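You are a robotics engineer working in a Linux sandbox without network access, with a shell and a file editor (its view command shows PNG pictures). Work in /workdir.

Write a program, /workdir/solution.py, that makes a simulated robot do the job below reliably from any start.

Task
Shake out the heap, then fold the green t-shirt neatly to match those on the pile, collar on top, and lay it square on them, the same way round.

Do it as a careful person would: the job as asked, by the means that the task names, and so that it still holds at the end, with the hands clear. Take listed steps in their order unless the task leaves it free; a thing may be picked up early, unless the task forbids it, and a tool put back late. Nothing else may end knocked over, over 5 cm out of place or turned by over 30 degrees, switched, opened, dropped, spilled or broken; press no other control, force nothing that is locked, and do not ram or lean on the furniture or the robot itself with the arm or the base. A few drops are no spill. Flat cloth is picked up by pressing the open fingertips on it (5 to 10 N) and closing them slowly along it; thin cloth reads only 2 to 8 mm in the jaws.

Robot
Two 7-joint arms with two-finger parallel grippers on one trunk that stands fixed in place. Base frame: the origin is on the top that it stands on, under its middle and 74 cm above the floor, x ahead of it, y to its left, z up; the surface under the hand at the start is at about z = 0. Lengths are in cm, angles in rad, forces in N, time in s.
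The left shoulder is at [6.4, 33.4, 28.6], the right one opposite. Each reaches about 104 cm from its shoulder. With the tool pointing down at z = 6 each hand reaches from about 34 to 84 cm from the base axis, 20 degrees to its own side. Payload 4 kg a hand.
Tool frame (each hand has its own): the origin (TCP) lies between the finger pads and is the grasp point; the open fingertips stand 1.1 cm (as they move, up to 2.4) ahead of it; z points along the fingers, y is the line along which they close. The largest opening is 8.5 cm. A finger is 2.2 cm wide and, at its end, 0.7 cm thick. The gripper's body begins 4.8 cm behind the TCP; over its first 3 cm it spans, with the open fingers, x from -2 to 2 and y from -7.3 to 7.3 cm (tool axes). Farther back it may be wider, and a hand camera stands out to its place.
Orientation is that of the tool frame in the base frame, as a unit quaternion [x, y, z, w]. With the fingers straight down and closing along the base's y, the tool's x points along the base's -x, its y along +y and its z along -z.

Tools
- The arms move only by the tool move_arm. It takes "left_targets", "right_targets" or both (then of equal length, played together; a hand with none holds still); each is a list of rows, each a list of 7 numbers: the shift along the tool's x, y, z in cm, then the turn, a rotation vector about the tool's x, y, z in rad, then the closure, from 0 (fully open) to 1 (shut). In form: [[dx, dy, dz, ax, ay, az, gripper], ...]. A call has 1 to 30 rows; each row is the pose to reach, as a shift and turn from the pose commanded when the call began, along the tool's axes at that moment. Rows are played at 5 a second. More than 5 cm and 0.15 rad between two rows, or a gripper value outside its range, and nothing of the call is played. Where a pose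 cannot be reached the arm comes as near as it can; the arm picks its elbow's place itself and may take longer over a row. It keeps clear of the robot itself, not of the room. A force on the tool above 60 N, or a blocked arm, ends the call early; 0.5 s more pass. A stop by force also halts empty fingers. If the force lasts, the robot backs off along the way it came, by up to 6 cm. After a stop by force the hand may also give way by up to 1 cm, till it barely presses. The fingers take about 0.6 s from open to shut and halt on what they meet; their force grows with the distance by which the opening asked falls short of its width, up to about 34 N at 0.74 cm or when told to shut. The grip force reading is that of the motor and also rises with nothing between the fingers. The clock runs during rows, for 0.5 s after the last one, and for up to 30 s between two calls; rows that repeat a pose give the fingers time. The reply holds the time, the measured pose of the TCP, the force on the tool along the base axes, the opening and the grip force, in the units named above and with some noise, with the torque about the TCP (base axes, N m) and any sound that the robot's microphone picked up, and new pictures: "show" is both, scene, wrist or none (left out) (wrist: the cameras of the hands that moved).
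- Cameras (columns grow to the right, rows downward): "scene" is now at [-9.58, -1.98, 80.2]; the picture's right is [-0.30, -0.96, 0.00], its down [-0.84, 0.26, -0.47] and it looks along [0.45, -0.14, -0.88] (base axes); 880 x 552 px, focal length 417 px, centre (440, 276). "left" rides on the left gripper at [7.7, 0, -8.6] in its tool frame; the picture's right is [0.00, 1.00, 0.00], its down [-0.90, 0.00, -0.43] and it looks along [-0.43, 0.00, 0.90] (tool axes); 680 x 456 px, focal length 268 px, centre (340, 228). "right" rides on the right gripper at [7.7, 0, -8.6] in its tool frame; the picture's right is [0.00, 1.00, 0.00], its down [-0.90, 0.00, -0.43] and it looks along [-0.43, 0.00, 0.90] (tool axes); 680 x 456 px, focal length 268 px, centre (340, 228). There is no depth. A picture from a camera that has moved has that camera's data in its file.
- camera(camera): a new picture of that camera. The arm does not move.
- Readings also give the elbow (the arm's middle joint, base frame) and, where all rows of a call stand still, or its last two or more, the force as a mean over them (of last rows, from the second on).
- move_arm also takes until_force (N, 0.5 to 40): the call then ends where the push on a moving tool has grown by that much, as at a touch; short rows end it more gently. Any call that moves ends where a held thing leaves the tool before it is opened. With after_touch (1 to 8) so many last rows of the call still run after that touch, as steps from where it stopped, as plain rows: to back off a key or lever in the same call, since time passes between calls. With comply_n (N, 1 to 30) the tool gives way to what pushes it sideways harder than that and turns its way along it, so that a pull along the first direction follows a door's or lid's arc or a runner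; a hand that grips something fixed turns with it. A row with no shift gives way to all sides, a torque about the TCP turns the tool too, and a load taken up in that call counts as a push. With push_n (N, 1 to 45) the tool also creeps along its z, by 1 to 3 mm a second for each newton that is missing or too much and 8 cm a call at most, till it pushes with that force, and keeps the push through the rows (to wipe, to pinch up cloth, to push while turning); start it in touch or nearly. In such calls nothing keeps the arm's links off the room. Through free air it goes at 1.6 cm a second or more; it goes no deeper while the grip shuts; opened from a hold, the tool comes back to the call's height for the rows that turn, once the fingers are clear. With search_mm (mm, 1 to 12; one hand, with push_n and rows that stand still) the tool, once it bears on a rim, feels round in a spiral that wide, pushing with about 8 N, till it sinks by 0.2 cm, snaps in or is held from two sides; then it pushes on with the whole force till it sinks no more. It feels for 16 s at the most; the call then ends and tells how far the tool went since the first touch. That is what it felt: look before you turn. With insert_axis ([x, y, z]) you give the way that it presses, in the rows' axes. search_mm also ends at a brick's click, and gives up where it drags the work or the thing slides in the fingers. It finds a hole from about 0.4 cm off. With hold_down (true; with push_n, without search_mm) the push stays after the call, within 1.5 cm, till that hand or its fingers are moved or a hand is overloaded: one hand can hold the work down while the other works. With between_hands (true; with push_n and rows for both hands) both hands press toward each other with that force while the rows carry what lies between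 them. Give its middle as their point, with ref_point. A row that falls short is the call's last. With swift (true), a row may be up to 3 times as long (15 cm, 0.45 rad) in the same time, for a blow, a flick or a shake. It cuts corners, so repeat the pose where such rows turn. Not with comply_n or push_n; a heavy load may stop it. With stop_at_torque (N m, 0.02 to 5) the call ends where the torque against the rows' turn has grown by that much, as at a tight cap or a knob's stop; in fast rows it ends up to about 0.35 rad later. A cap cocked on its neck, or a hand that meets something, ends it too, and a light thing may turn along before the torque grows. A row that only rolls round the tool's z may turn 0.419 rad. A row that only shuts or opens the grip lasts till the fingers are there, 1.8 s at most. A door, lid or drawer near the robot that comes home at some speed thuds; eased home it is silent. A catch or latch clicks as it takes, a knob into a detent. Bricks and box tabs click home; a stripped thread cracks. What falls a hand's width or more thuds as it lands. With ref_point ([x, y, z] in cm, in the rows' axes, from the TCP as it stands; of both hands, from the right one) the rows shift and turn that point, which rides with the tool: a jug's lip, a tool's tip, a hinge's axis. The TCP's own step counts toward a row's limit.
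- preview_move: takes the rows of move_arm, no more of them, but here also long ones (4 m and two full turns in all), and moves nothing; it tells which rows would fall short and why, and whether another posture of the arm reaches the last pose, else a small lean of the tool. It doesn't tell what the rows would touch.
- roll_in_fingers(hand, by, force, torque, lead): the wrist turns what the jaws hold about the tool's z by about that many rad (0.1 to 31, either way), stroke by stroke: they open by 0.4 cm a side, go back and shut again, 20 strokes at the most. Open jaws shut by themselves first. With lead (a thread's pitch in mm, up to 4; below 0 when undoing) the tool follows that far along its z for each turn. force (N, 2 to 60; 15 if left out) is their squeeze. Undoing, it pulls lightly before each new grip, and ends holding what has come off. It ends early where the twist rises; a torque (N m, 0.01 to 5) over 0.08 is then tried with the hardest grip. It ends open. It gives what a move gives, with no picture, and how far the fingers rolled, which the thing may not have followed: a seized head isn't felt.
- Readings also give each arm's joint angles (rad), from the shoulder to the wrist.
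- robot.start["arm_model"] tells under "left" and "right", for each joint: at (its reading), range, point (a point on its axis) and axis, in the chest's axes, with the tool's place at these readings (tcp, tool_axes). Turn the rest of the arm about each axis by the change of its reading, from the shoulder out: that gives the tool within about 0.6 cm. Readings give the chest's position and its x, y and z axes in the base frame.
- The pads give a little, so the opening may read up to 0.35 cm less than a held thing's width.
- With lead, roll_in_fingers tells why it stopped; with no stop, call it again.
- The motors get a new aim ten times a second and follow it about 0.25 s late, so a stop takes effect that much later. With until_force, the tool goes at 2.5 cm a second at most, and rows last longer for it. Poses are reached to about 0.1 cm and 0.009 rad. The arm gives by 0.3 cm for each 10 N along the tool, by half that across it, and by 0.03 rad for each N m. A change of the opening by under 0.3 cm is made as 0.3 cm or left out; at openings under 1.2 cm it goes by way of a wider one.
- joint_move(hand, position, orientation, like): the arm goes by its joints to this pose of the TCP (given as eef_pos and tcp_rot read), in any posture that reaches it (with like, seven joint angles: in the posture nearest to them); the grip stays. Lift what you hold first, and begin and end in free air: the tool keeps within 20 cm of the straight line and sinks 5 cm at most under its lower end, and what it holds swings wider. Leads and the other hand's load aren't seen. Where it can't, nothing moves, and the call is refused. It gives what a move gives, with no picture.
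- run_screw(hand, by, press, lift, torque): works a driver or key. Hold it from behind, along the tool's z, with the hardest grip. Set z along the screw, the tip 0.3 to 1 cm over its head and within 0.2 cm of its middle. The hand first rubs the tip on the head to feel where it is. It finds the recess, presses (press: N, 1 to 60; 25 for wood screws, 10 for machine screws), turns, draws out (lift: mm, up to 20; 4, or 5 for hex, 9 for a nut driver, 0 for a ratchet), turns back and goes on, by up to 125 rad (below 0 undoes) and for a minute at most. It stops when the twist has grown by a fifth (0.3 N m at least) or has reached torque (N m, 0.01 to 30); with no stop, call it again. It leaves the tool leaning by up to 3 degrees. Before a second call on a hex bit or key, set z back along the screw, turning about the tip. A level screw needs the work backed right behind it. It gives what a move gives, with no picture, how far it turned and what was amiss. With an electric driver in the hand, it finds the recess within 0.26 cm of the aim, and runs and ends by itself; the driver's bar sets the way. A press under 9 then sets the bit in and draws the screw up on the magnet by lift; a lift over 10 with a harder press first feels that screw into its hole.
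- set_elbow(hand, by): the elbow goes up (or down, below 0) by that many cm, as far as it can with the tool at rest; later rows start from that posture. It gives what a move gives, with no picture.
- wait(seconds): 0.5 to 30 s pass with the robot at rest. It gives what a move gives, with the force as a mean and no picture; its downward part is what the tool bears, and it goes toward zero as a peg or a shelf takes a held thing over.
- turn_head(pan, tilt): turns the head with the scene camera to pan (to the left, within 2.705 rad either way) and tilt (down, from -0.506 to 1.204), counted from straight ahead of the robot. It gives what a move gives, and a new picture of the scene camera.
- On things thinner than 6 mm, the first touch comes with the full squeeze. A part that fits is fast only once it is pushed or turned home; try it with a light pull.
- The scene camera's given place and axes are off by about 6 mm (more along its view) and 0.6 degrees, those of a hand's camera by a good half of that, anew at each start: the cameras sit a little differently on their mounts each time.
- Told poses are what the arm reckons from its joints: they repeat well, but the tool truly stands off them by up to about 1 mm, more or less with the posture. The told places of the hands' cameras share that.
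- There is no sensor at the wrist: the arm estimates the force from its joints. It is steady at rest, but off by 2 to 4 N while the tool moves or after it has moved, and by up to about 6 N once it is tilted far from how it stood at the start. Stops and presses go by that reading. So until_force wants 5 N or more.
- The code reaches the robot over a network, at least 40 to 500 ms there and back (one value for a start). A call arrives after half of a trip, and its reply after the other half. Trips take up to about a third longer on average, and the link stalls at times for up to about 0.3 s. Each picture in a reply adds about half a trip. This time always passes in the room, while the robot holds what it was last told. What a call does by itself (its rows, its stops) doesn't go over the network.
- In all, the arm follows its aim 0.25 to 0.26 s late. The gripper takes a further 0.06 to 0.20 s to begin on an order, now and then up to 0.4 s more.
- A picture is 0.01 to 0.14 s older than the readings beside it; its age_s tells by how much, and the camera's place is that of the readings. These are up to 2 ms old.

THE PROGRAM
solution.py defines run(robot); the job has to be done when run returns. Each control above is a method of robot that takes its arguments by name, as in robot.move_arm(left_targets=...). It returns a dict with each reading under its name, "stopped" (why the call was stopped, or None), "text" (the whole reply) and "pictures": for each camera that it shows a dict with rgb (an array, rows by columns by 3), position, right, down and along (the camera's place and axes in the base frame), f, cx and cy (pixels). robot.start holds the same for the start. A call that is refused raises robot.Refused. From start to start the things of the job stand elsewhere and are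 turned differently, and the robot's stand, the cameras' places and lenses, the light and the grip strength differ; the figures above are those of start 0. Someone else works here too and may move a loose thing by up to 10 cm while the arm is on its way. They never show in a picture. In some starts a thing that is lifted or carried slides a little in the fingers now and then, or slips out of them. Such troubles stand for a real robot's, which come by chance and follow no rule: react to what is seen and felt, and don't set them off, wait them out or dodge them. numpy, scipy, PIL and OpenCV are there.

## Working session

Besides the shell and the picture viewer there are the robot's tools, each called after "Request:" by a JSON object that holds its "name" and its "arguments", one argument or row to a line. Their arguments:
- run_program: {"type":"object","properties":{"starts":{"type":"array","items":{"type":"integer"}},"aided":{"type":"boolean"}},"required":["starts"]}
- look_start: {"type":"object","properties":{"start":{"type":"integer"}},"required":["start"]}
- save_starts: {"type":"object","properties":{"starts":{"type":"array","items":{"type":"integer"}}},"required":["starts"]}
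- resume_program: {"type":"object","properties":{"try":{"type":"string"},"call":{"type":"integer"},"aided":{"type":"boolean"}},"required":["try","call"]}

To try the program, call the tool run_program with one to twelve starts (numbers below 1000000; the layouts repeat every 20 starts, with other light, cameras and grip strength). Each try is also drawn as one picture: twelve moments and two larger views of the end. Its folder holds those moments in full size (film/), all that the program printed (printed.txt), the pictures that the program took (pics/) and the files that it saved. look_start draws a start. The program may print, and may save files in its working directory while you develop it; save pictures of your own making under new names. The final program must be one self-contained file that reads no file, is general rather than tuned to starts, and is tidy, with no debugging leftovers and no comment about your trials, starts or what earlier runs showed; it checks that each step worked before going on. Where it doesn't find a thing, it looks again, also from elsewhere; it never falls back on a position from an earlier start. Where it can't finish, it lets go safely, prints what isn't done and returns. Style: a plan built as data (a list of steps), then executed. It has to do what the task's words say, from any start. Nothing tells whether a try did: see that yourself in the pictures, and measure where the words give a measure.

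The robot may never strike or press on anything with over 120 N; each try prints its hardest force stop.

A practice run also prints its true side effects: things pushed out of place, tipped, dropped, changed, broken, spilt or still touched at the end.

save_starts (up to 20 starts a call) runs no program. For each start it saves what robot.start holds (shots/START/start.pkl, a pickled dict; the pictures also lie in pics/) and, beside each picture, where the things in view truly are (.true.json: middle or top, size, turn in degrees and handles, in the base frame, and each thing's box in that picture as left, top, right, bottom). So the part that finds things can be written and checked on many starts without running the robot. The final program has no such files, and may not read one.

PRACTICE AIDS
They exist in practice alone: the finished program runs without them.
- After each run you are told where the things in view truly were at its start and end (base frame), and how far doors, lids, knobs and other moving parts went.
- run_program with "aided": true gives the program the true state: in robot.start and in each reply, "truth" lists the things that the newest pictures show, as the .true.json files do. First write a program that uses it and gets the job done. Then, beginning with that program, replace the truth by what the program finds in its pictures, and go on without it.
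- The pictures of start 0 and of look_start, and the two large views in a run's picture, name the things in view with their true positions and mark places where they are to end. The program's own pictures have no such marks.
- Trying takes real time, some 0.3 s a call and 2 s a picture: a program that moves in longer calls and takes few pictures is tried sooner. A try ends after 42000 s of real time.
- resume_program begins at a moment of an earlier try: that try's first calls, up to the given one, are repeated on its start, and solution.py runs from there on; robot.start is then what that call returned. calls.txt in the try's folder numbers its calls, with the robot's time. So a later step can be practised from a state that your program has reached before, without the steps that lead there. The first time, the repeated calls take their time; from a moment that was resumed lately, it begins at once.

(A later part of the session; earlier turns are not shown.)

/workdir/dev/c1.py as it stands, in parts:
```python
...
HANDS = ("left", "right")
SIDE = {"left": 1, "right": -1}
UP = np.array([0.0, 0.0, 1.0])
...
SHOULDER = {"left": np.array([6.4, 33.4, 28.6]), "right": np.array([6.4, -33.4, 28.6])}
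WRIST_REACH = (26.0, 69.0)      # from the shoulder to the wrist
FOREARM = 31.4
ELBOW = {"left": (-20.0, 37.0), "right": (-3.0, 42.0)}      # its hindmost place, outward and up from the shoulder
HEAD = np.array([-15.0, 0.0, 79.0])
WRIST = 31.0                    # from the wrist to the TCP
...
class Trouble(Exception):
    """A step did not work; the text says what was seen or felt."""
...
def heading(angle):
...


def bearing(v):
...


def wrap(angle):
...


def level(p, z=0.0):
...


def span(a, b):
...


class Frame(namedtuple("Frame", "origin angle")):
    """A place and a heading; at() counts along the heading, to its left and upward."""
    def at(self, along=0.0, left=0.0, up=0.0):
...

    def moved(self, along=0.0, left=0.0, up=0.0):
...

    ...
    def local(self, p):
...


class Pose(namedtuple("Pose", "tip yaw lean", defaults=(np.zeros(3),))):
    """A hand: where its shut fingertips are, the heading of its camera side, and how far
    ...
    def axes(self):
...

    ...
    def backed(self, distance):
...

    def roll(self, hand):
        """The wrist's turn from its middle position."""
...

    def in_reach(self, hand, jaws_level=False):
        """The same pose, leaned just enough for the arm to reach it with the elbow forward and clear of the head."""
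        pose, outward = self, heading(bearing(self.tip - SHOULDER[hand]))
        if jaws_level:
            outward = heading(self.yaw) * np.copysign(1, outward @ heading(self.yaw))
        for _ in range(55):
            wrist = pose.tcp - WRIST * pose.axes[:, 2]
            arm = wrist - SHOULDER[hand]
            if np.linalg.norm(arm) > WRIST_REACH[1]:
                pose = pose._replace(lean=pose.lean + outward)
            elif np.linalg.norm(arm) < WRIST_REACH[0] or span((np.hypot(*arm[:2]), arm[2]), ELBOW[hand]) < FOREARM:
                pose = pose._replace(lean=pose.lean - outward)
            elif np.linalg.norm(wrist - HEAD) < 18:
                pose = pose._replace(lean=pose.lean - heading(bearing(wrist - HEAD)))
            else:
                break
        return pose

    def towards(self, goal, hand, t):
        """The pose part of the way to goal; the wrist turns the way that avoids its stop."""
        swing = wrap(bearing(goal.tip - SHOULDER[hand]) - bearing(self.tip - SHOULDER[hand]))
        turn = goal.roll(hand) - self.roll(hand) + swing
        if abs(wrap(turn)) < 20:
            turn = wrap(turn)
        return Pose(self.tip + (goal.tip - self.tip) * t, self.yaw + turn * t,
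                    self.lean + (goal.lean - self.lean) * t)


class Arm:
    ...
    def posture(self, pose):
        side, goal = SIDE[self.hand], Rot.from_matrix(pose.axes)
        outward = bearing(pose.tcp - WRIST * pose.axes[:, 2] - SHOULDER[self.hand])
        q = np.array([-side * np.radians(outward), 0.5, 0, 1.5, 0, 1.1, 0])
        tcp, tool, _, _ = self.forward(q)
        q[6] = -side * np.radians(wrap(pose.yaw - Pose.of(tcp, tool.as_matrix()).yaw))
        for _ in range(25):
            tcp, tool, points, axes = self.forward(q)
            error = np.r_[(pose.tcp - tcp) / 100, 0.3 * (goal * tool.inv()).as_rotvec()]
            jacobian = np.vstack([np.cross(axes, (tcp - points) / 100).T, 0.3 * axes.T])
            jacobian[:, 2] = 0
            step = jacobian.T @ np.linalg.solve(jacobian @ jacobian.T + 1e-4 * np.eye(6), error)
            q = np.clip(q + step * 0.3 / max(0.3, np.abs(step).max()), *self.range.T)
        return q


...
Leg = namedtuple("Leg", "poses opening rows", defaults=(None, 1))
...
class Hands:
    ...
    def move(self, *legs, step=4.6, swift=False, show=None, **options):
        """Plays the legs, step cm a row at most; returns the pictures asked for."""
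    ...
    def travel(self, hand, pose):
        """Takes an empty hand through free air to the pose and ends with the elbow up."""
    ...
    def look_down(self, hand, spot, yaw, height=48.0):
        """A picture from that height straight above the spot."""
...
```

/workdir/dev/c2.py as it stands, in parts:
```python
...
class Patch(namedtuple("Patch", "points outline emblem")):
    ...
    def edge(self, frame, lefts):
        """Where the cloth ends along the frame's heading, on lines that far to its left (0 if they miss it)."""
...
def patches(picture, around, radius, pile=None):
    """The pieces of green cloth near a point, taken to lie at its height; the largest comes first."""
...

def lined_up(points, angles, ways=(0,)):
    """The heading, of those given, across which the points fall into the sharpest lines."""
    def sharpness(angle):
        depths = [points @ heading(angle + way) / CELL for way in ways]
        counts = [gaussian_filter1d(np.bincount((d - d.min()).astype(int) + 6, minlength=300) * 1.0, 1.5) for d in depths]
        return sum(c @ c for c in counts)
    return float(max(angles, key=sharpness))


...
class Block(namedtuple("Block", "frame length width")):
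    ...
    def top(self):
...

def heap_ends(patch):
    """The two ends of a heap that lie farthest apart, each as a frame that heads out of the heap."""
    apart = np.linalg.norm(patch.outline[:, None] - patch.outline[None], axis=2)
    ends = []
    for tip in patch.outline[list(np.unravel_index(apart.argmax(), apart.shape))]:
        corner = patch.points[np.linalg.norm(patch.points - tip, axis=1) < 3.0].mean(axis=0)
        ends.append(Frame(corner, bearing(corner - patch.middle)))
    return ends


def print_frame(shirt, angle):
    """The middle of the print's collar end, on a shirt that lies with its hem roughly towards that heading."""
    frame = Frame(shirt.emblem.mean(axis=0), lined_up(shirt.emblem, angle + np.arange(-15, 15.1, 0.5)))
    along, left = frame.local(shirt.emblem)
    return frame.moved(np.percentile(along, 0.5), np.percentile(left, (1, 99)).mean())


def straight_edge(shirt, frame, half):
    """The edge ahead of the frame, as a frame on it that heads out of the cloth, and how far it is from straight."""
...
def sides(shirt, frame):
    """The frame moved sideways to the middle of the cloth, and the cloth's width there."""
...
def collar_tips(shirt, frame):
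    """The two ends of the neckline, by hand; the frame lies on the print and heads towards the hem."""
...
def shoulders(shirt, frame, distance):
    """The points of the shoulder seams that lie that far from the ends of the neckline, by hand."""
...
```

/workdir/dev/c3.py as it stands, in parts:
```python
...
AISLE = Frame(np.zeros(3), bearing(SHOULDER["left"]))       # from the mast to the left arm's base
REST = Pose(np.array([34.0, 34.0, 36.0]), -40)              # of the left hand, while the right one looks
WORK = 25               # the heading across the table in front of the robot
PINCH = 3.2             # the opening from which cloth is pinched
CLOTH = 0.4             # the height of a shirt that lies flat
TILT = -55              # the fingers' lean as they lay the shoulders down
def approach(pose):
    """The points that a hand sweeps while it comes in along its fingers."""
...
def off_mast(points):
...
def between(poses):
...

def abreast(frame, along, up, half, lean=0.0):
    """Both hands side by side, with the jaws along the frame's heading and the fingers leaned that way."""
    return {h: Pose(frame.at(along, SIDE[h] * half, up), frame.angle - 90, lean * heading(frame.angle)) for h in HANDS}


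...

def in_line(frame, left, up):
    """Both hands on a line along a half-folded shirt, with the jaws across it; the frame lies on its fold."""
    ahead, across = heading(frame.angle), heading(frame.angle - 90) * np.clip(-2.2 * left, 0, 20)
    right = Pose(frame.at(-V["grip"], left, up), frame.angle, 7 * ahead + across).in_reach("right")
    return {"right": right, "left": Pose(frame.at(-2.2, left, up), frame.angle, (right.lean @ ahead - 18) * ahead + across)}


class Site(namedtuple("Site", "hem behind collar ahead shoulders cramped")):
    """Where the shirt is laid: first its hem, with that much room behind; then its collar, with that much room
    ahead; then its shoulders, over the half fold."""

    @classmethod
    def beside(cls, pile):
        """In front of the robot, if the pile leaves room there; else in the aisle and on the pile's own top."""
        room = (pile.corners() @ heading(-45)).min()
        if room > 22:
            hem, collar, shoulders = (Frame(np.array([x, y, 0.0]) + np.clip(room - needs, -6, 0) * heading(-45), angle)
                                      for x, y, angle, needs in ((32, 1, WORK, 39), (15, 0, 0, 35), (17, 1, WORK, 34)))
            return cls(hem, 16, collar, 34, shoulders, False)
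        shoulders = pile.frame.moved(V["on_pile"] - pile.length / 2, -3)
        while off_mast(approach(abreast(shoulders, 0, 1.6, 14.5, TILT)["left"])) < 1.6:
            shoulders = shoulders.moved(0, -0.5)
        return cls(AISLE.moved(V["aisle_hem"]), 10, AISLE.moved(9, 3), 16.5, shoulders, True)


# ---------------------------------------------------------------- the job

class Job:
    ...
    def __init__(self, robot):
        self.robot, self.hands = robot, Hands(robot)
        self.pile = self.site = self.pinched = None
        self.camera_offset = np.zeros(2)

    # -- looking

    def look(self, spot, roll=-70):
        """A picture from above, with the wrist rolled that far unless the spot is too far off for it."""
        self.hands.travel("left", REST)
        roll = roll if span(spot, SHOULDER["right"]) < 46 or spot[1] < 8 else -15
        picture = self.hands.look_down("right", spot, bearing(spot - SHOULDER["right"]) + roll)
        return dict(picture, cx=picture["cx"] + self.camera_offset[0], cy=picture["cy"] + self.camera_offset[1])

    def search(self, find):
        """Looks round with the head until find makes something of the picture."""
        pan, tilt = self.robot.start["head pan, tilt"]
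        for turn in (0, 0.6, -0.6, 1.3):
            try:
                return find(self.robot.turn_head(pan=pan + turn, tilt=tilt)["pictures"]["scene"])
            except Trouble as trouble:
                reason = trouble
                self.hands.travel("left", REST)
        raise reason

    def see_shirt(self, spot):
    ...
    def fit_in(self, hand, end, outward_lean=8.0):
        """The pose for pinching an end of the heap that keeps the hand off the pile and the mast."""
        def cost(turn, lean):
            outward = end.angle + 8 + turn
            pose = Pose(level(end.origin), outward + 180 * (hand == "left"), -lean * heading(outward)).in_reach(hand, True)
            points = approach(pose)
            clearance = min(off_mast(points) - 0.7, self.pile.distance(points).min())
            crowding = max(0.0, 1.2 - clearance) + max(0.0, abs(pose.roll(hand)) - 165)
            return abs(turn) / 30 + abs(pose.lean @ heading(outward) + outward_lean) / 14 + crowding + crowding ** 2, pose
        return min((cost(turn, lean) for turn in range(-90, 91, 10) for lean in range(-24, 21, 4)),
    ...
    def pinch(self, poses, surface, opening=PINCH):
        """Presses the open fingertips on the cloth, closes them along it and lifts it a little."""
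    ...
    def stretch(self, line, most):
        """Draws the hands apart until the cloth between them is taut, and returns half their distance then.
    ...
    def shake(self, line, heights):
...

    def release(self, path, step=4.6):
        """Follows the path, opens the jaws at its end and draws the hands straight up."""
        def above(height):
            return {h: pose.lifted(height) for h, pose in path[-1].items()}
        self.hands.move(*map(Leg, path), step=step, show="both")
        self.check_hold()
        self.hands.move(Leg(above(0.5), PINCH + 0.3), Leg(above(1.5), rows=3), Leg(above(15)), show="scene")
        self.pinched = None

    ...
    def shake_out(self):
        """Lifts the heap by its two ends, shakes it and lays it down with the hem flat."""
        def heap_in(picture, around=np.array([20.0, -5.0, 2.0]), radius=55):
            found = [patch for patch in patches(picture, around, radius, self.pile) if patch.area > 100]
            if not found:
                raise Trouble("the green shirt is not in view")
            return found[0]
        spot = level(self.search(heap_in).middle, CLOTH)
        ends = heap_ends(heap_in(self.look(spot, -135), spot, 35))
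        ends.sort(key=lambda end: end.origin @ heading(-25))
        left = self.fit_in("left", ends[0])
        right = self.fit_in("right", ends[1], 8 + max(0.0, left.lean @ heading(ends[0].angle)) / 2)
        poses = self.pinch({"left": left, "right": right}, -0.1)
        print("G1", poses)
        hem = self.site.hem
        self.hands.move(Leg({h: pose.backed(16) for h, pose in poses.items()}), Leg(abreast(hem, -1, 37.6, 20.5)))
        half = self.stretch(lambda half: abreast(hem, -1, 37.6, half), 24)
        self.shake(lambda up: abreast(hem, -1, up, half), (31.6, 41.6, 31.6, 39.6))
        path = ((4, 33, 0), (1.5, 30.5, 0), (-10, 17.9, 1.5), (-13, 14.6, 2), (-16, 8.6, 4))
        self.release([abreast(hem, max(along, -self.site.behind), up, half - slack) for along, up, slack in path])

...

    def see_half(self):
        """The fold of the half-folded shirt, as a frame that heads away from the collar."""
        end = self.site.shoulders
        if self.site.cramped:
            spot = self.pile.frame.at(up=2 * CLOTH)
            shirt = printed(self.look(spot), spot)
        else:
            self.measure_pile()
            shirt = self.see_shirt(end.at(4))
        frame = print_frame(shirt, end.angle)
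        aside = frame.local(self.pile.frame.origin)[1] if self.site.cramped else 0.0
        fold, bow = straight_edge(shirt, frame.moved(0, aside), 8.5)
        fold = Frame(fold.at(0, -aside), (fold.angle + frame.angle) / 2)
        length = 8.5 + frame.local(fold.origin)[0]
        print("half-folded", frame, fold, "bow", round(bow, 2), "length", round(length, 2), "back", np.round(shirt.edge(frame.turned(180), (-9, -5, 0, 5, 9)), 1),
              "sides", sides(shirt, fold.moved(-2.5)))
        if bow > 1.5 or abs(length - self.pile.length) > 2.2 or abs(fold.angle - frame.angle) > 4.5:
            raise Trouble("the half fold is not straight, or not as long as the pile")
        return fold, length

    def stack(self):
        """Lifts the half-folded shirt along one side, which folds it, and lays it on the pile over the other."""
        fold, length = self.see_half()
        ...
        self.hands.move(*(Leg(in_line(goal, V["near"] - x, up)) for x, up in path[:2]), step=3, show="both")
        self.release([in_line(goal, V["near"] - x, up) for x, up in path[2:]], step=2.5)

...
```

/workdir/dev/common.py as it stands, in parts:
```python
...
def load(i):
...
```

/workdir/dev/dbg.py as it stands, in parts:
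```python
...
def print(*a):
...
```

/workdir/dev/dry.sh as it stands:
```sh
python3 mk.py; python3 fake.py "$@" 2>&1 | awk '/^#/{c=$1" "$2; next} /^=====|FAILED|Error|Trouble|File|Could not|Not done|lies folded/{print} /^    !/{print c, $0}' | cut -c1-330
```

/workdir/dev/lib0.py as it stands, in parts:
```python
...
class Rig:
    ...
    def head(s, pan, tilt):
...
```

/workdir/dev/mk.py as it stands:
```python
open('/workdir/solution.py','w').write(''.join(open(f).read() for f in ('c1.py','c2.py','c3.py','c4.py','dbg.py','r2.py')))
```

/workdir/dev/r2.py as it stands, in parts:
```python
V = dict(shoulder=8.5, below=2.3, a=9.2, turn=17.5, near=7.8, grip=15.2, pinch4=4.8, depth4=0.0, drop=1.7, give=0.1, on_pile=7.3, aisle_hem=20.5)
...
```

```bash
cd /workdir/dev; python3 - <<'E'
from common import *
s,_=load(4); print(s['arm_model']['left']['range'])
E
python3 fake.py 4 2>&1 | awk '/^#19/,/^#47/' | cut -c1-170 | grep -v "^hem\|^should"
```

```text
[[-3.05433, 3.05433], [-2.19911, 2.19911], [-3.05433, 3.05433], [0.03491, 2.53073], [-3.05433, 3.05433], [-2.04204, 2.04204], [-3.05433, 3.05433]]
#19 shake_out/pinch/travel joint_move rows=0 t=35.6 real=1 PIC  
    r p=[11.69, 9.95, 23.23] F=[0.0, 0.0, 0.0] w=8.5 g=0.0 q=[1.34, 0.36, 0.0, 1.67, -0.16, 1.11, -1.53]
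#20 shake_out/pinch/travel joint_move rows=0 t=38.6 real=1 PIC  
    l p=[-16.35, 29.12, 21.87] F=[0.0, 0.0, 0.0] w=8.5 g=0.1 q=[-3.05, 0.19, 0.0, 2.05, 0.2, 1.26, -2.73]
    !  @short 2.8
#21 shake_out/pinch move_arm rows=2 t=39.8 real=1 PIC  
    l p=[-13.48, 26.29, 14.5] F=[0.0, 0.0, 0.0] w=3.2 g=0.1 q=[-3.05, 0.29, 0.13, 2.25, 0.23, 0.95, -2.71] 
    r p=[10.61, 10.23, 15.3] F=[0.0, 0.0, 0.0] w=3.2 g=0.0 q=[1.35, 0.47, -0.01, 1.8, -0.17, 0.87, -1.51]
#22 shake_out/pinch move_arm rows=10 t=42.6 real=2 PIC  
    l p=[-9.14, 23.65, 5.54] F=[0.0, 0.0, 0.0] w=0.5 g=0.1 q=[-3.05, 0.53, 0.28, 2.48, 0.27, 0.47, -2.68] 
    r p=[8.86, 10.7, 5.43] F=[0.0, 0.0, 0.0] w=0.5 g=0.0 q=[1.38, 0.65, -0.04, 1.89, -0.21, 0.59, -1.5]
G1 {'left': Pose(tip=array([-8.34, 23.16,  0.33]), yaw=328.6105230763735, lean=array([ 19.63, -11.98,   0.  ])), 'right': Pose(tip=array([ 8.54, 10.79,  0.05]), yaw=-15.0
#23 shake_out move_arm rows=9 t=45.2 real=2 PIC  
    l p=[-16.46, 23.01, 40.0] F=[0.0, 0.0, 0.0] w=0.5 g=0.1 q=[-3.05, -0.19, 0.39, 1.72, 0.07, 1.6, -2.65] 
    r p=[23.8, 15.3, 40.0] F=[0.0, 0.0, 0.0] w=0.5 g=0.0 q=[1.25, 0.51, 0.07, 0.88, -0.03, 1.75, -1.38]
#24 shake_out/stretch move_arm rows=8 t=47.6 real=2 PIC force 
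    l p=[-19.91, 23.67, 40.0] F=[0.0, 0.0, 0.0] w=0.5 g=0.1 q=[-3.04, -0.11, 0.39, 1.66, 0.04, 1.59, -2.66] 
    r p=[27.24, 14.63, 40.0] F=[0.0, 0.0, 0.0] w=0.5 g=0.0 q=[1.18, 0.53, 0.08, 0.85, -0.04, 1.77, -1.31]
stretch 24.0 of 24 True
#25 shake_out/shake move_arm rows=8 t=50.0 real=2 PIC  
    l p=[-19.41, 23.58, 42.0] F=[0.0, 0.0, 0.0] w=0.5 g=0.1 q=[-3.04, -0.12, 0.39, 1.6, 0.05, 1.65, -2.66] 
    r p=[26.75, 14.72, 42.0] F=[0.0, 0.0, 0.0] w=0.5 g=0.0 q=[1.19, 0.54, 0.08, 0.76, -0.04, 1.84, -1.32]
#26 shake_out/release move_arm rows=10 t=52.8 real=2 PIC  
    l p=[-17.39, 14.24, 11.0] F=[0.0, 0.0, 0.0] w=0.5 g=0.1 q=[-3.05, 0.45, 1.02, 2.28, -0.62, 0.7, -1.56] 
    r p=[21.14, 6.65, 11.0] F=[0.0, 0.0, 0.0] w=0.5 g=0.0 q=[1.24, 0.52, 0.05, 1.87, -0.04, 0.75, -1.36]
    ! @left row 9/10 short 0.5 p=[-17.  14.  11.] q=[-3.05  0.45  1.02  2.28 -0.62  0.7  -1.56]
#27 shake_out/release move_arm rows=7 t=55.0 real=2 PIC  
    l p=[-17.18, 13.98, 26.0] F=[0.0, 0.0, 0.0] w=3.5 g=0.1 q=[-2.48, 0.06, 1.45, 2.01, -0.07, 1.12, -2.14] 
    r p=[21.13, 6.64, 26.0] F=[0.0, 0.0, 0.0] w=3.5 g=0.0 q=[1.25, 0.32, 0.06, 1.63, -0.02, 1.19, -1.37]
#28 spread/look/travel joint_move rows=0 t=58.0 real=2 PIC  
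    l p=[34.0, 34.0, 38.4] F=[0.0, 0.0, 0.0] w=3.5 g=0.1 q=[-0.04, -0.08, 0.0, 1.69, -0.0, 1.53, 0.74]
#29 spread/look/look_down/travel joint_move rows=0 t=61.0 real=2 PIC  
    r p=[2.0, 10.81, 38.47] F=[0.0, 0.0, 0.0] w=3.5 g=0.0 q=[1.69, 0.21, 0.0, 1.38, 0.04, 1.43, -0.32]
#30 spread/look/look_down camera rows= t=61.5 real=2 PIC 
#31 spread/pinch/travel joint_move rows=0 t=64.5 real=2 PIC  
    r p=[16.62, 21.16, 23.4] F=[0.0, 0.0, 0.0] w=3.5 g=0.0 q=[1.37, 0.63, 0.0, 1.2, -0.0, 1.31, -1.57]
#32 spread/pinch/travel joint_move rows=0 t=67.5 real=2 PIC  
    l p=[-15.6, 27.49, 22.36] F=[0.0, 0.0, 0.0] w=3.5 g=0.1 q=[3.03, 0.16, 0.0, 2.04, 0.11, 1.27, -2.88]
#33 spread/pinch move_arm rows=2 t=68.7 real=2 PIC  
    l p=[-12.91, 26.97, 14.85] F=[0.0, 0.0, 0.0] w=3.2 g=0.1 q=[3.01, 0.26, 0.01, 2.24, 0.13, 0.97, -2.9] 
    r p=[16.63, 21.15, 15.4] F=[0.0, 0.0, 0.0] w=3.2 g=0.0 q=[1.37, 0.7, -0.0, 1.34, 0.0, 1.1, -1.57]
#34 spread/pinch move_arm rows=10 t=71.5 real=2 PIC  
    l p=[-8.55, 26.11, 5.63] F=[0.0, 0.0, 0.0] w=0.5 g=0.1 q=[2.99, 0.49, 0.06, 2.47, 0.22, 0.51, -2.95] 
    r p=[16.62, 21.16, 5.4] F=[0.0, 0.0, 0.0] w=0.5 g=0.0 q=[1.37, 0.84, -0.0, 1.44, 0.0, 0.86, -1.57]
#35 spread move_arm rows=11 t=74.5 real=2 PIC  
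    l p=[-11.75, 19.56, 45.4] F=[0.0, 0.0, 0.0] w=0.5 g=0.1 q=[2.59, -0.21, 0.07, 1.57, 0.01, 1.78, -2.33] 
    r p=[12.25, 14.96, 45.4] F=[0.0, 0.0, 0.0] w=0.5 g=0.0 q=[1.44, 0.46, -0.0, 0.79, 0.0, 1.89, -1.63]
#36 spread/stretch move_arm rows=3 t=75.9 real=2 PIC force 
    l p=[-12.93, 19.79, 45.4] F=[0.0, 0.0, 0.0] w=0.5 g=0.1 q=[2.59, -0.19, 0.05, 1.55, 0.01, 1.78, -2.35] 
    r p=[13.44, 14.73, 45.4] F=[0.0, 0.0, 0.0] w=0.5 g=0.0 q=[1.41, 0.45, -0.0, 0.79, 0.0, 1.89, -1.6]
stretch 13.43 of 13.42 True
#37 spread/shake move_arm rows=8 t=78.3 real=2 PIC  
    l p=[-12.44, 19.69, 46.4] F=[0.0, 0.0, 0.0] w=0.5 g=0.1 q=[2.59, -0.19, 0.06, 1.52, 0.01, 1.81, -2.34] 
    r p=[12.94, 14.83, 46.4] F=[0.0, 0.0, 0.0] w=0.5 g=0.0 q=[1.42, 0.47, -0.0, 0.74, 0.0, 1.93, -1.61]
#38 spread/release move_arm rows=14 t=81.9 real=2 PIC  
    l p=[-11.24, 27.92, 9.37] F=[0.0, 0.0, 0.0] w=0.5 g=0.1 q=[2.71, 0.29, -0.17, 2.48, 0.08, 0.56, -2.75] 
    r p=[14.55, 23.18, 9.4] F=[0.0, 0.0, 0.0] w=0.5 g=0.0 q=[1.41, 0.81, -0.0, 1.34, 0.0, 0.99, -1.61]
#39 spread/release move_arm rows=7 t=84.1 real=3 PIC  
    l p=[-10.84, 28.04, 24.4] F=[0.0, 0.0, 0.0] w=3.5 g=0.1 q=[2.64, -0.25, -0.16, 2.28, -0.04, 1.11, -2.58] 
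    r p=[14.55, 23.17, 24.4] F=[0.0, 0.0, 0.0] w=3.5 g=0.0 q=[1.42, 0.67, -0.0, 1.11, 0.0, 1.37, -1.61]
#40 halve/see_shirt/look/travel joint_move rows=0 t=87.1 real=3 PIC  
    l p=[34.0, 34.0, 38.4] F=[0.0, 0.0, 0.0] w=3.5 g=0.1 q=[-0.04, -0.08, 0.0, 1.69, -0.0, 1.53, 0.74]
#41 halve/see_shirt/look/look_down/travel joint_move rows=0 t=90.1 real=3 PIC  
    r p=[-0.21, 13.78, 38.47] F=[0.0, 0.0, 0.0] w=3.5 g=0.0 q=[1.73, 0.29, 0.0, 1.28, 0.04, 1.45, -0.32]
#42 halve/see_shirt/look/look_down camera rows= t=90.6 real=3 PIC 
#43 halve/pinch/travel joint_move rows=0 t=93.6 real=3 PIC  
    r p=[12.63, 11.87, 23.4] F=[0.0, 0.0, 0.0] w=3.5 g=0.0 q=[1.42, 0.41, 0.0, 1.59, -0.0, 1.15, 1.54]
#44 halve/pinch/travel joint_move rows=0 t=96.6 real=3 PIC  
    l p=[-12.57, 16.27, 23.4] F=[0.0, 0.0, 0.0] w=3.5 g=0.1 q=[2.4, -0.04, 0.0, 2.16, -0.0, 1.03, -2.22]
#45 halve/pinch move_arm rows=2 t=97.8 real=3 PIC  
    l p=[-12.57, 16.27, 15.4] F=[0.0, 0.0, 0.0] w=3.2 g=0.1 q=[2.4, 0.11, -0.0, 2.33, -0.0, 0.7, -2.22] 
    r p=[12.63, 11.87, 15.4] F=[0.0, 0.0, 0.0] w=3.2 g=0.0 q=[1.42, 0.51, -0.0, 1.72, 0.0, 0.92, 1.54]
#46 halve/pinch move_arm rows=10 t=100.6 real=3 PIC  
    l p=[-12.57, 16.27, 5.4] F=[0.0, 0.0, 0.0] w=0.5 g=0.1 q=[2.4, 0.43, 0.0, 2.47, -0.0, 0.24, -2.22] 
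    r p=[12.63, 11.87, 5.4] F=[0.0, 0.0, 0.0] w=0.5 g=0.0 q=[1.42, 0.68, 0.0, 1.82, -0.0, 0.65, 1.54]
#47 halve move_arm rows=20 t=105.4 real=3 PIC  
```

```bash
cd /workdir/dev; python3 - <<'E'
s=open('c1.py').read()
old=s[s.index("    def in_reach(self, hand, jaws_level=False):"):s.index("    def towards(self")]
new='''    def in_reach(self, hand, jaws_level=False):
        """The same pose, leaned just enough for the arm to reach it with the elbow forward and clear of the head."""
        pose, outward = self, heading(bearing(self.tip - SHOULDER[hand]))
        if jaws_level:
            outward = heading(self.yaw) * np.copysign(1, outward @ heading(self.yaw))
        for _ in range(55):
            fingers = pose.axes[:, 2]
            wrist = pose.tcp - WRIST * fingers
            arm = wrist - SHOULDER[hand]
            reach = np.linalg.norm(arm)
            rise = np.arcsin(arm[2] / reach) + np.arccos(min(1, (UPPER_ARM ** 2 + reach ** 2 - FOREARM ** 2) / (2 * UPPER_ARM * reach)))
            elbow = UPPER_ARM * (np.cos(rise) * heading(bearing(arm)) + np.sin(rise) * UP)
            if reach < WRIST_REACH[0] or UPPER_ARM * np.cos(rise) < -ELBOW_BACK[hand]:
                pose = pose._replace(lean=pose.lean - outward)
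            elif reach > WRIST_REACH[1] or (arm - elbow) @ fingers < FOREARM * np.cos(np.radians(WRIST_BEND)):
                pose = pose._replace(lean=pose.lean + outward)
            elif np.linalg.norm(wrist - HEAD) < 18:
                pose = pose._replace(lean=pose.lean - heading(bearing(wrist - HEAD)))
            else:
                break
        return pose

'''
s=s.replace(old,new)
s=s.replace('''FOREARM = 31.4
ELBOW = {"left": (-20.0, 37.0), "right": (-3.0, 42.0)}      # its hindmost place, outward and up from the shoulder
''','''UPPER_ARM, FOREARM = 42.1, 31.4
ELBOW_BACK = {"left": 20.0, "right": 3.0}       # how far it may swing behind the shoulder
WRIST_BEND = 114
''')
s=s.replace('''        q = np.array([-side * np.radians(outward), 0.5, 0, 1.5, 0, 1.1, 0])
''','''        q = np.array([np.radians(90 + wrap(-side * outward - 90)), 0.5, 0, 1.5, 0, 1.1, 0])
''')
open('c1.py','w').write(s)

s=open('c2.py').read()
old=s[s.index("def heap_ends(patch):"):s.index("def print_frame(")]
new='''def heap_ends(patch, angle=None):
    """The two ends of a heap, left one first, each as a frame that heads out of the heap. They are the sleeves:
    the points farthest apart, or those farthest to each side of a shirt that was laid along that heading."""
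    if angle is None:
        apart = np.linalg.norm(patch.outline[:, None] - patch.outline[None], axis=2)
        tips = sorted(patch.outline[list(np.unravel_index(apart.argmax(), apart.shape))], key=lambda p: p @ heading(-25))
    else:
        tips = [patch.outline[np.argmax(patch.outline @ heading(angle + turn))] for turn in (90, -90)]
    corners = [patch.points[np.linalg.norm(patch.points - tip, axis=1) < 3.0].mean(axis=0) for tip in tips]
    return [Frame(corner, bearing(corner - patch.middle)) for corner in corners]


'''
s=s.replace(old,new)
open('c2.py','w').write(s)

s=open('c3.py').read()
s=s.replace('''REST = Pose(np.array([34.0, 34.0, 36.0]), -40)              # of the left hand, while the right one looks
''','''# Where the left hand waits while the right one looks, and where the right one waits while the left passes the mast.
IN_FRONT, BEHIND = Pose(np.array([34.0, 34.0, 36.0]), -40), Pose(np.array([-20.0, 25.0, 36.0]), 170)
PASSING, ASIDE = Pose(AISLE.at(15, 0, 38), -100), Pose(np.array([30.0, -12.0, 36.0]), -30)
''')
old=s[s.index("def abreast("):s.index("def in_line(")]
new='''def in_aisle(spot):
    return span(spot, SHOULDER["left"]) < 24


class Lane(namedtuple("Lane", "frame room cameras", defaults=({"left": -90, "right": -90},))):
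    """A line along which the shirt is laid, how far the hands may go on it, and to which side each hand's camera is."""

    def abreast(self, along, up, half, lean=0.0):
        """Both hands side by side, with the jaws along the lane and the fingers leaned that way."""
        frame, along = self.frame, np.clip(along, -self.room, self.room)
        return {h: Pose(frame.at(along, SIDE[h] * half, up), frame.angle + self.cameras[h], lean * heading(frame.angle))
                for h in HANDS}


'''
s=s.replace(old,new)
old=s[s.index("class Site("):s.index("# ---------------------------------------------------------------- the job")]
new='''class Site(namedtuple("Site", "hem collar hang fold cramped")):
    """The lanes for laying the hem flat, for laying the collar flat, for hanging by the shoulders and for the half fold."""

    @classmethod
    def beside(cls, pile):
        """In front of the robot, if the pile leaves room there; else in the aisle and on the pile's own top."""
        room = (pile.corners() @ heading(-45)).min()
        if room > 22:
            hem, collar, fold = (Frame(np.array([x, y, 0.0]) + np.clip(room - needs, -6, 0) * heading(-45), angle)
                                 for x, y, angle, needs in ((32, 1, WORK, 39), (15, 0, 0, 35), (17, 1, WORK, 34)))
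            return cls(Lane(hem, 16), Lane(collar, 34), Lane(fold.moved(5), 0), Lane(fold, 21), False)
        outward, inward = {"left": 90, "right": -90}, {"left": -90, "right": 90}
        fold = Lane(pile.frame.moved(V["on_pile"] - pile.length / 2, -3), 21, inward)
        while off_mast(approach(fold.abreast(0, 1.6, 14.5, TILT)["left"])) < 1.6:
            fold = fold._replace(frame=fold.frame.moved(0, -0.5))
        return cls(Lane(AISLE.moved(V["aisle_hem"]), 10, outward), Lane(AISLE.moved(9, 3), 16.5, outward),
                   Lane(fold.frame.moved(10, 4), 0, inward), fold, True)


'''
s=s.replace(old,new)
s=s.replace("self.pile = self.site = self.pinched = None","self.pile = self.site = self.pinched = self.laid_along = None")
old=s[s.index("    def look(self"):s.index("    def search(")]
new='''    def look(self, spot, roll=-70):
        """A picture from above by the right hand, with its wrist rolled that far and the left hand out of the way."""
        if in_aisle(spot) != (self.hands.pose("left").tip[0] < 0):
            self.hands.travel("right", ASIDE)
            self.hands.travel("left", PASSING)
        self.hands.travel("left", BEHIND if in_aisle(spot) else IN_FRONT)
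        picture = self.hands.look_down("right", spot, bearing(spot - SHOULDER["right"]) + (-15 if in_aisle(spot) else roll))
        return dict(picture, cx=picture["cx"] + self.camera_offset[0], cy=picture["cy"] + self.camera_offset[1])

'''
s=s.replace(old,new)
s=s.replace('''                self.hands.travel("left", REST)
        raise reason''','''                self.hands.travel("left", BEHIND if self.hands.pose("left").tip[0] < 0 else IN_FRONT)
        raise reason''')
s=s.replace('''            pose = Pose(level(end.origin), outward + 180 * (hand == "left"), -lean * heading(outward)).in_reach(hand, True)
''','''            yaw = outward + self.site.hem.cameras[hand] - 90 * SIDE[hand]
            pose = Pose(level(end.origin), yaw, -lean * heading(outward)).in_reach(hand, True)
''')
s=s.replace('''            crowding = max(0.0, 1.2 - clearance) + max(0.0, abs(pose.roll(hand)) - 165)
''','''            swing = abs(wrap(bearing(pose.backed(WRIST + 15).tip - SHOULDER[hand]) + 30 * SIDE[hand]))
            crowding = max(0.0, 1.2 - clearance) + max(0.0, abs(pose.roll(hand)) - 165) + max(0.0, swing - 143) / 10
''')
s=s.replace('''    def release(self, path, step=4.6):
        """Follows the path, opens the jaws at its end and draws the hands straight up."""''','''    def release(self, path, angle, step=4.6):
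        """Follows the path, opens the jaws at its end and draws the hands straight up from the shirt, laid at that angle."""''')
s=s.replace('''        self.pinched = None

    def let_go''','''        self.pinched, self.laid_along = None, angle

    def let_go''')
a=s.index("        ends = heap_ends(heap_in("); b=s.index("    def see_half(")
s=s[:a]+'''        ends = heap_ends(heap_in(self.look(spot, -135), spot, 35), self.laid_along)
        left = self.fit_in("left", ends[0])
        right = self.fit_in("right", ends[1], 8 + max(0.0, left.lean @ heading(ends[0].angle)) / 2)
        poses = self.pinch({"left": left, "right": right}, -0.1)
        print("G1", poses)
        lane = self.site.hem
        self.hands.move(Leg({h: pose.backed(16) for h, pose in poses.items()}), Leg(lane.abreast(-1, 37.6, 20.5)))
        half = self.stretch(lambda half: lane.abreast(-1, 37.6, half), 24)
        self.shake(lambda up: lane.abreast(-1, up, half), (31.6, 41.6, 31.6, 39.6))
        path = ((4, 33, 0), (1.5, 30.5, 0), (-10, 17.9, 1.5), (-13, 14.6, 2), (-16, 8.6, 4))
        self.release([lane.abreast(along, up, half - slack) for along, up, slack in path], lane.frame.angle)

    def spread(self):
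        """Lifts the shirt by its hem, shakes it and lays it down with the shoulders flat."""
        laid, lane = self.site.hem.frame, self.site.collar
        spot = laid.at(-3, 0, CLOTH)
        shirt = largest(self.look(spot, -30), spot, 36, self.pile)
        hem, bow = straight_edge(shirt, Frame(shirt.middle, laid.angle), 9)
        middle, width = sides(shirt, hem.moved(-6))
        print("hem", hem, bow, middle, width)
        if bow > 3 or not 24 < width < 36 or abs(hem.angle - laid.angle) > 25:
            raise Trouble("the hem does not lie open")
        half = width / 2 - 2.8
        poses = self.pinch({h: Pose(middle.at(shirt.edge(middle, SIDE[h] * half)[0] - 3.5, SIDE[h] * half),
                                    middle.angle + lane.cameras[h]) for h in HANDS}, 0.0)
        half = between(poses) / 2
        self.hands.move(Leg(lane._replace(frame=middle).abreast(-4, 15, half)), Leg(lane.abreast(8, 43, half - 0.2)))
        half = self.stretch(lambda half: lane.abreast(8, 43, half), half + 1)
        self.shake(lambda up: lane.abreast(8, up, half), (47, 40, 47, 44))
        path = ((0, 44), (1.5, 38), (12, 25.5), (16.5, 21), (27, 11), (33.5, 7))
        self.release([lane.abreast(along, up, half) for along, up in path], lane.frame.angle)

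    def halve(self):
        """Lifts the shirt by its shoulders and lays its upper half back over the lower one."""
        laid, hang, lane = self.site.collar.frame, self.site.hang, self.site.fold
        shirt = self.see_shirt(laid.at(11))
        frame = print_frame(shirt, laid.angle)
        seams = shoulders(shirt, frame, V["shoulder"])
        print("shoulders", frame, [np.round(frame.local(p), 1) for p in (*collar_tips(shirt, frame).values(), *seams.values())])
        poses = self.pinch({h: Pose(seams[h] + V["below"] * heading(frame.angle), frame.angle + lane.cameras[h])
                            for h in HANDS}, 0.0)
        half, lifted = between(poses) / 2, lane._replace(frame=Frame((poses["left"].tip + poses["right"].tip) / 2, frame.angle))
        self.hands.move(Leg(lifted.abreast(5, 15, half)), Leg(lifted.abreast(5, 42 + hang.frame.origin[2], half - 0.2)),
                        Leg(hang.abreast(0, 42, half - 0.2)))
        half = self.stretch(lambda half: hang.abreast(0, 42, half), half + 3)
        self.shake(lambda up: hang.abreast(0, up, half), (46, 39, 46, 42))
        path = ((-2.2, 40, 0), (-0.7, 35, 0), (8.3, 27, 0), (20.8, 15, 0), (13, 13, 0.3), (6, 9, 0.7), (0.7, 4.5, 1), (0, 1.6, 1))
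        path = [lane.abreast(along, up, half - 0.3 * (up < 10), TILT * part) for along, up, part in path]
        if self.site.cramped:       # keeps the right wrist over the shirt, as there may be no room beyond the pile
            for poses in path:
                poses["right"] = poses["right"]._replace(lean=poses["right"].lean + 12 * heading(lane.frame.angle - 90))
        self.release(path, lane.frame.angle, step=3.3)

'''+s[b:]
s=s.replace("        end = self.site.shoulders\n","        end = self.site.fold.frame\n")
s=s.replace("        if bow > 1.5 or abs(length - self.pile.length) > 2.2 or abs(fold.angle - frame.angle) > 4.5:\n","        crooked = bow > 1.5 or abs(length - self.pile.length) > 2.2 or abs(fold.angle - frame.angle) > 4.5\n        if crooked and not self.site.cramped:\n")
s=s.replace("for x, up in path[2:]], step=2.5)","for x, up in path[2:]], goal.angle, step=2.5)")
old=s[s.index("        def heap_in("):s.index("        left = self.fit_in(")]
s=s.replace(old,'''        spot = level(self.search(lambda picture: largest(picture, np.array([20.0, -5.0, 2.0]), 55, self.pile)).middle, CLOTH)
        ends = heap_ends(largest(self.look(spot, -135), spot, 35, self.pile), self.laid_along)
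''')
open('c3.py','w').write(s)
s=open('c2.py').read()
s=s.replace('''def lined_up(''','''def largest(picture, around, radius, pile):
    found = patches(picture, around, radius, pile)
    if not found or found[0].area < 100:
        raise Trouble("the green shirt is not in view")
    return found[0]


def lined_up(''')
open('c2.py','w').write(s)
E
time sh dry.sh 4 8 0 1 2 3 5 6 7 9 10 11 12 13 14 15 16 17 18 19
```

```text
===== 4
#51 halve/stretch     ! row 6/7 gap 1.8 rightfore-endwall
#53 halve/release     ! row 3/26 gap -1.6 rightwrist-endwall
#54 halve/release     ! row 4/7 gap 0.6 rightwrist-endwall
#55 stack/see_half/look/travel     ! gap 0.6 rightwrist-endwall
#61 stack/pinch     ! row 2/10 gap 2.0 Lwrist-Rcam
#62 stack     ! row 8/16 gap 1.7 Lwrist-Rcam
#63 stack     ! row 8/9 gap 1.9 Lwrist-Rcam
#64 stack/release     ! row 0/12 gap 2.0 Lwrist-Rcam
#65 stack/release     ! row 6/7 gap 1.9 Lwrist-Rcam
#66 inspect     ! row 0/3 gap 1.8 Lwrist-Rcam
The shirt lies folded on the pile.
===== 8
#52 halve/shake     ! @left row 0/8 short 0.5 p=[12. 12. 55.] q=[ 2.57 -0.35  0.65  1.27  0.31  2.04 -1.2 ]
The shirt lies folded on the pile.
===== 0
The shirt lies folded on the pile.
===== 1
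#2 find_pile/look/travel     ! gap -0.9 rightlink-endwall
The shirt lies folded on the pile.
===== 2
#61 stack     ! row 12/18 gap 1.8 Lwrist-Rcam
#64 stack/release     ! row 6/7 gap 1.5 Lwrist-Rcam
#65 inspect     ! row 0/3 gap 1.4 Lwrist-Rcam
The shirt lies folded on the pile.
===== 3
#61 stack     ! row 14/20 gap 1.3 Lwrist-Rcam
#62 stack     ! row 5/9 gap 1.1 rightupper-backwall
The shirt lies folded on the pile.
===== 5
The shirt lies folded on the pile.
===== 6
#22 shake_out/pinch     ! row 0/10 gap 2.0 Lfore-Rupper
#23 shake_out     ! row 0/15 gap 2.0 Lfore-Rupper
#61 stack     ! row 12/18 gap 1.9 Lwrist-Rcam
#64 stack/release     ! row 6/7 gap 1.5 Lwrist-Rcam
#65 inspect     ! row 2/3 gap 1.4 Lfing-Rcam
The shirt lies folded on the pile.
===== 7
#62 stack     ! row 8/9 gap 1.0 rightlink-endwall
The shirt lies folded on the pile.
===== 9
The shirt lies folded on the pile.
===== 10
#2 find_pile/look/travel     ! gap 0.7 rightupper-backwall
#22 shake_out/pinch     ! row 2/10 gap 1.6 leftwrist-brk
The shirt lies folded on the pile.
===== 11
#2 find_pile/look/travel     ! gap 1.4 rightlink-endwall
The shirt lies folded on the pile.
===== 12
#61 stack     ! row 11/19 gap 1.8 Lwrist-Rcam
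The shirt lies folded on the pile.
===== 13
#61 stack     ! row 12/18 gap 1.8 Lwrist-Rcam
#64 stack/release     ! row 6/7 gap 1.8 Lwrist-Rcam
#65 inspect     ! row 2/3 gap 1.9 Lfing-Rcam
The shirt lies folded on the pile.
===== 14
#61 stack     ! row 13/20 gap 1.5 Lwrist-Rcam
The shirt lies folded on the pile.
===== 15
#61 stack     ! row 14/19 gap 1.8 Lwrist-Rcam
The shirt lies folded on the pile.
===== 16
#2 find_pile/look/travel     ! gap -0.6 rightlink-endwall
#64 stack/release     ! row 6/7 gap 2.0 Lwrist-Rcam
#65 inspect     ! row 0/3 gap 1.8 Lwrist-Rcam
The shirt lies folded on the pile.
===== 17
#64 stack/release     ! row 6/7 gap 1.9 Lwrist-Rcam
#65 inspect     ! row 0/3 gap 1.9 Lwrist-Rcam
The shirt lies folded on the pile.
===== 18
#61 stack     ! row 13/19 gap 1.8 Lwrist-Rcam
The shirt lies folded on the pile.
===== 19
#61 stack     ! row 13/17 gap 1.9 Lwrist-Rcam
#64 stack/release     ! row 6/7 gap 1.6 Lwrist-Rcam
#65 inspect     ! row 0/3 gap 1.6 Lwrist-Rcam
The shirt lies folded on the pile.
real	1m6.553s
user	1m6.020s
sys	0m0.890s
```

```bash
cd /workdir; ls; ls dev; wc -l dev/c1.py dev/c2.py dev/c3.py dev/c4.py dev/r2.py dev/dbg.py solution.py
```

```text
dev
pics
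runs
shots
solution.py
start0
c1.py
c1_009.py
c2.py
c2_009.py
c3.py
c3_008.py
c3_009.py
c4.py
common.py
core12.py
dbg.py
dry.sh
e9.py
fake.py
fin.py
h9.py
kin.py
l48.py
lg.py
lib0.py
m9.py
mk.py
p1.py
p2.py
p3.py
p4.py
r1.py
r1_009.py
r2.py
s1.py
s9.py
t.py
t2.py
t3.py
v8.py
w9.py
z2d.py
  257 dev/c1.py
  195 dev/c2.py
  324 dev/c3.py
   35 dev/c4.py
   20 dev/r2.py
   26 dev/dbg.py
  857 solution.py
 1714 total
```

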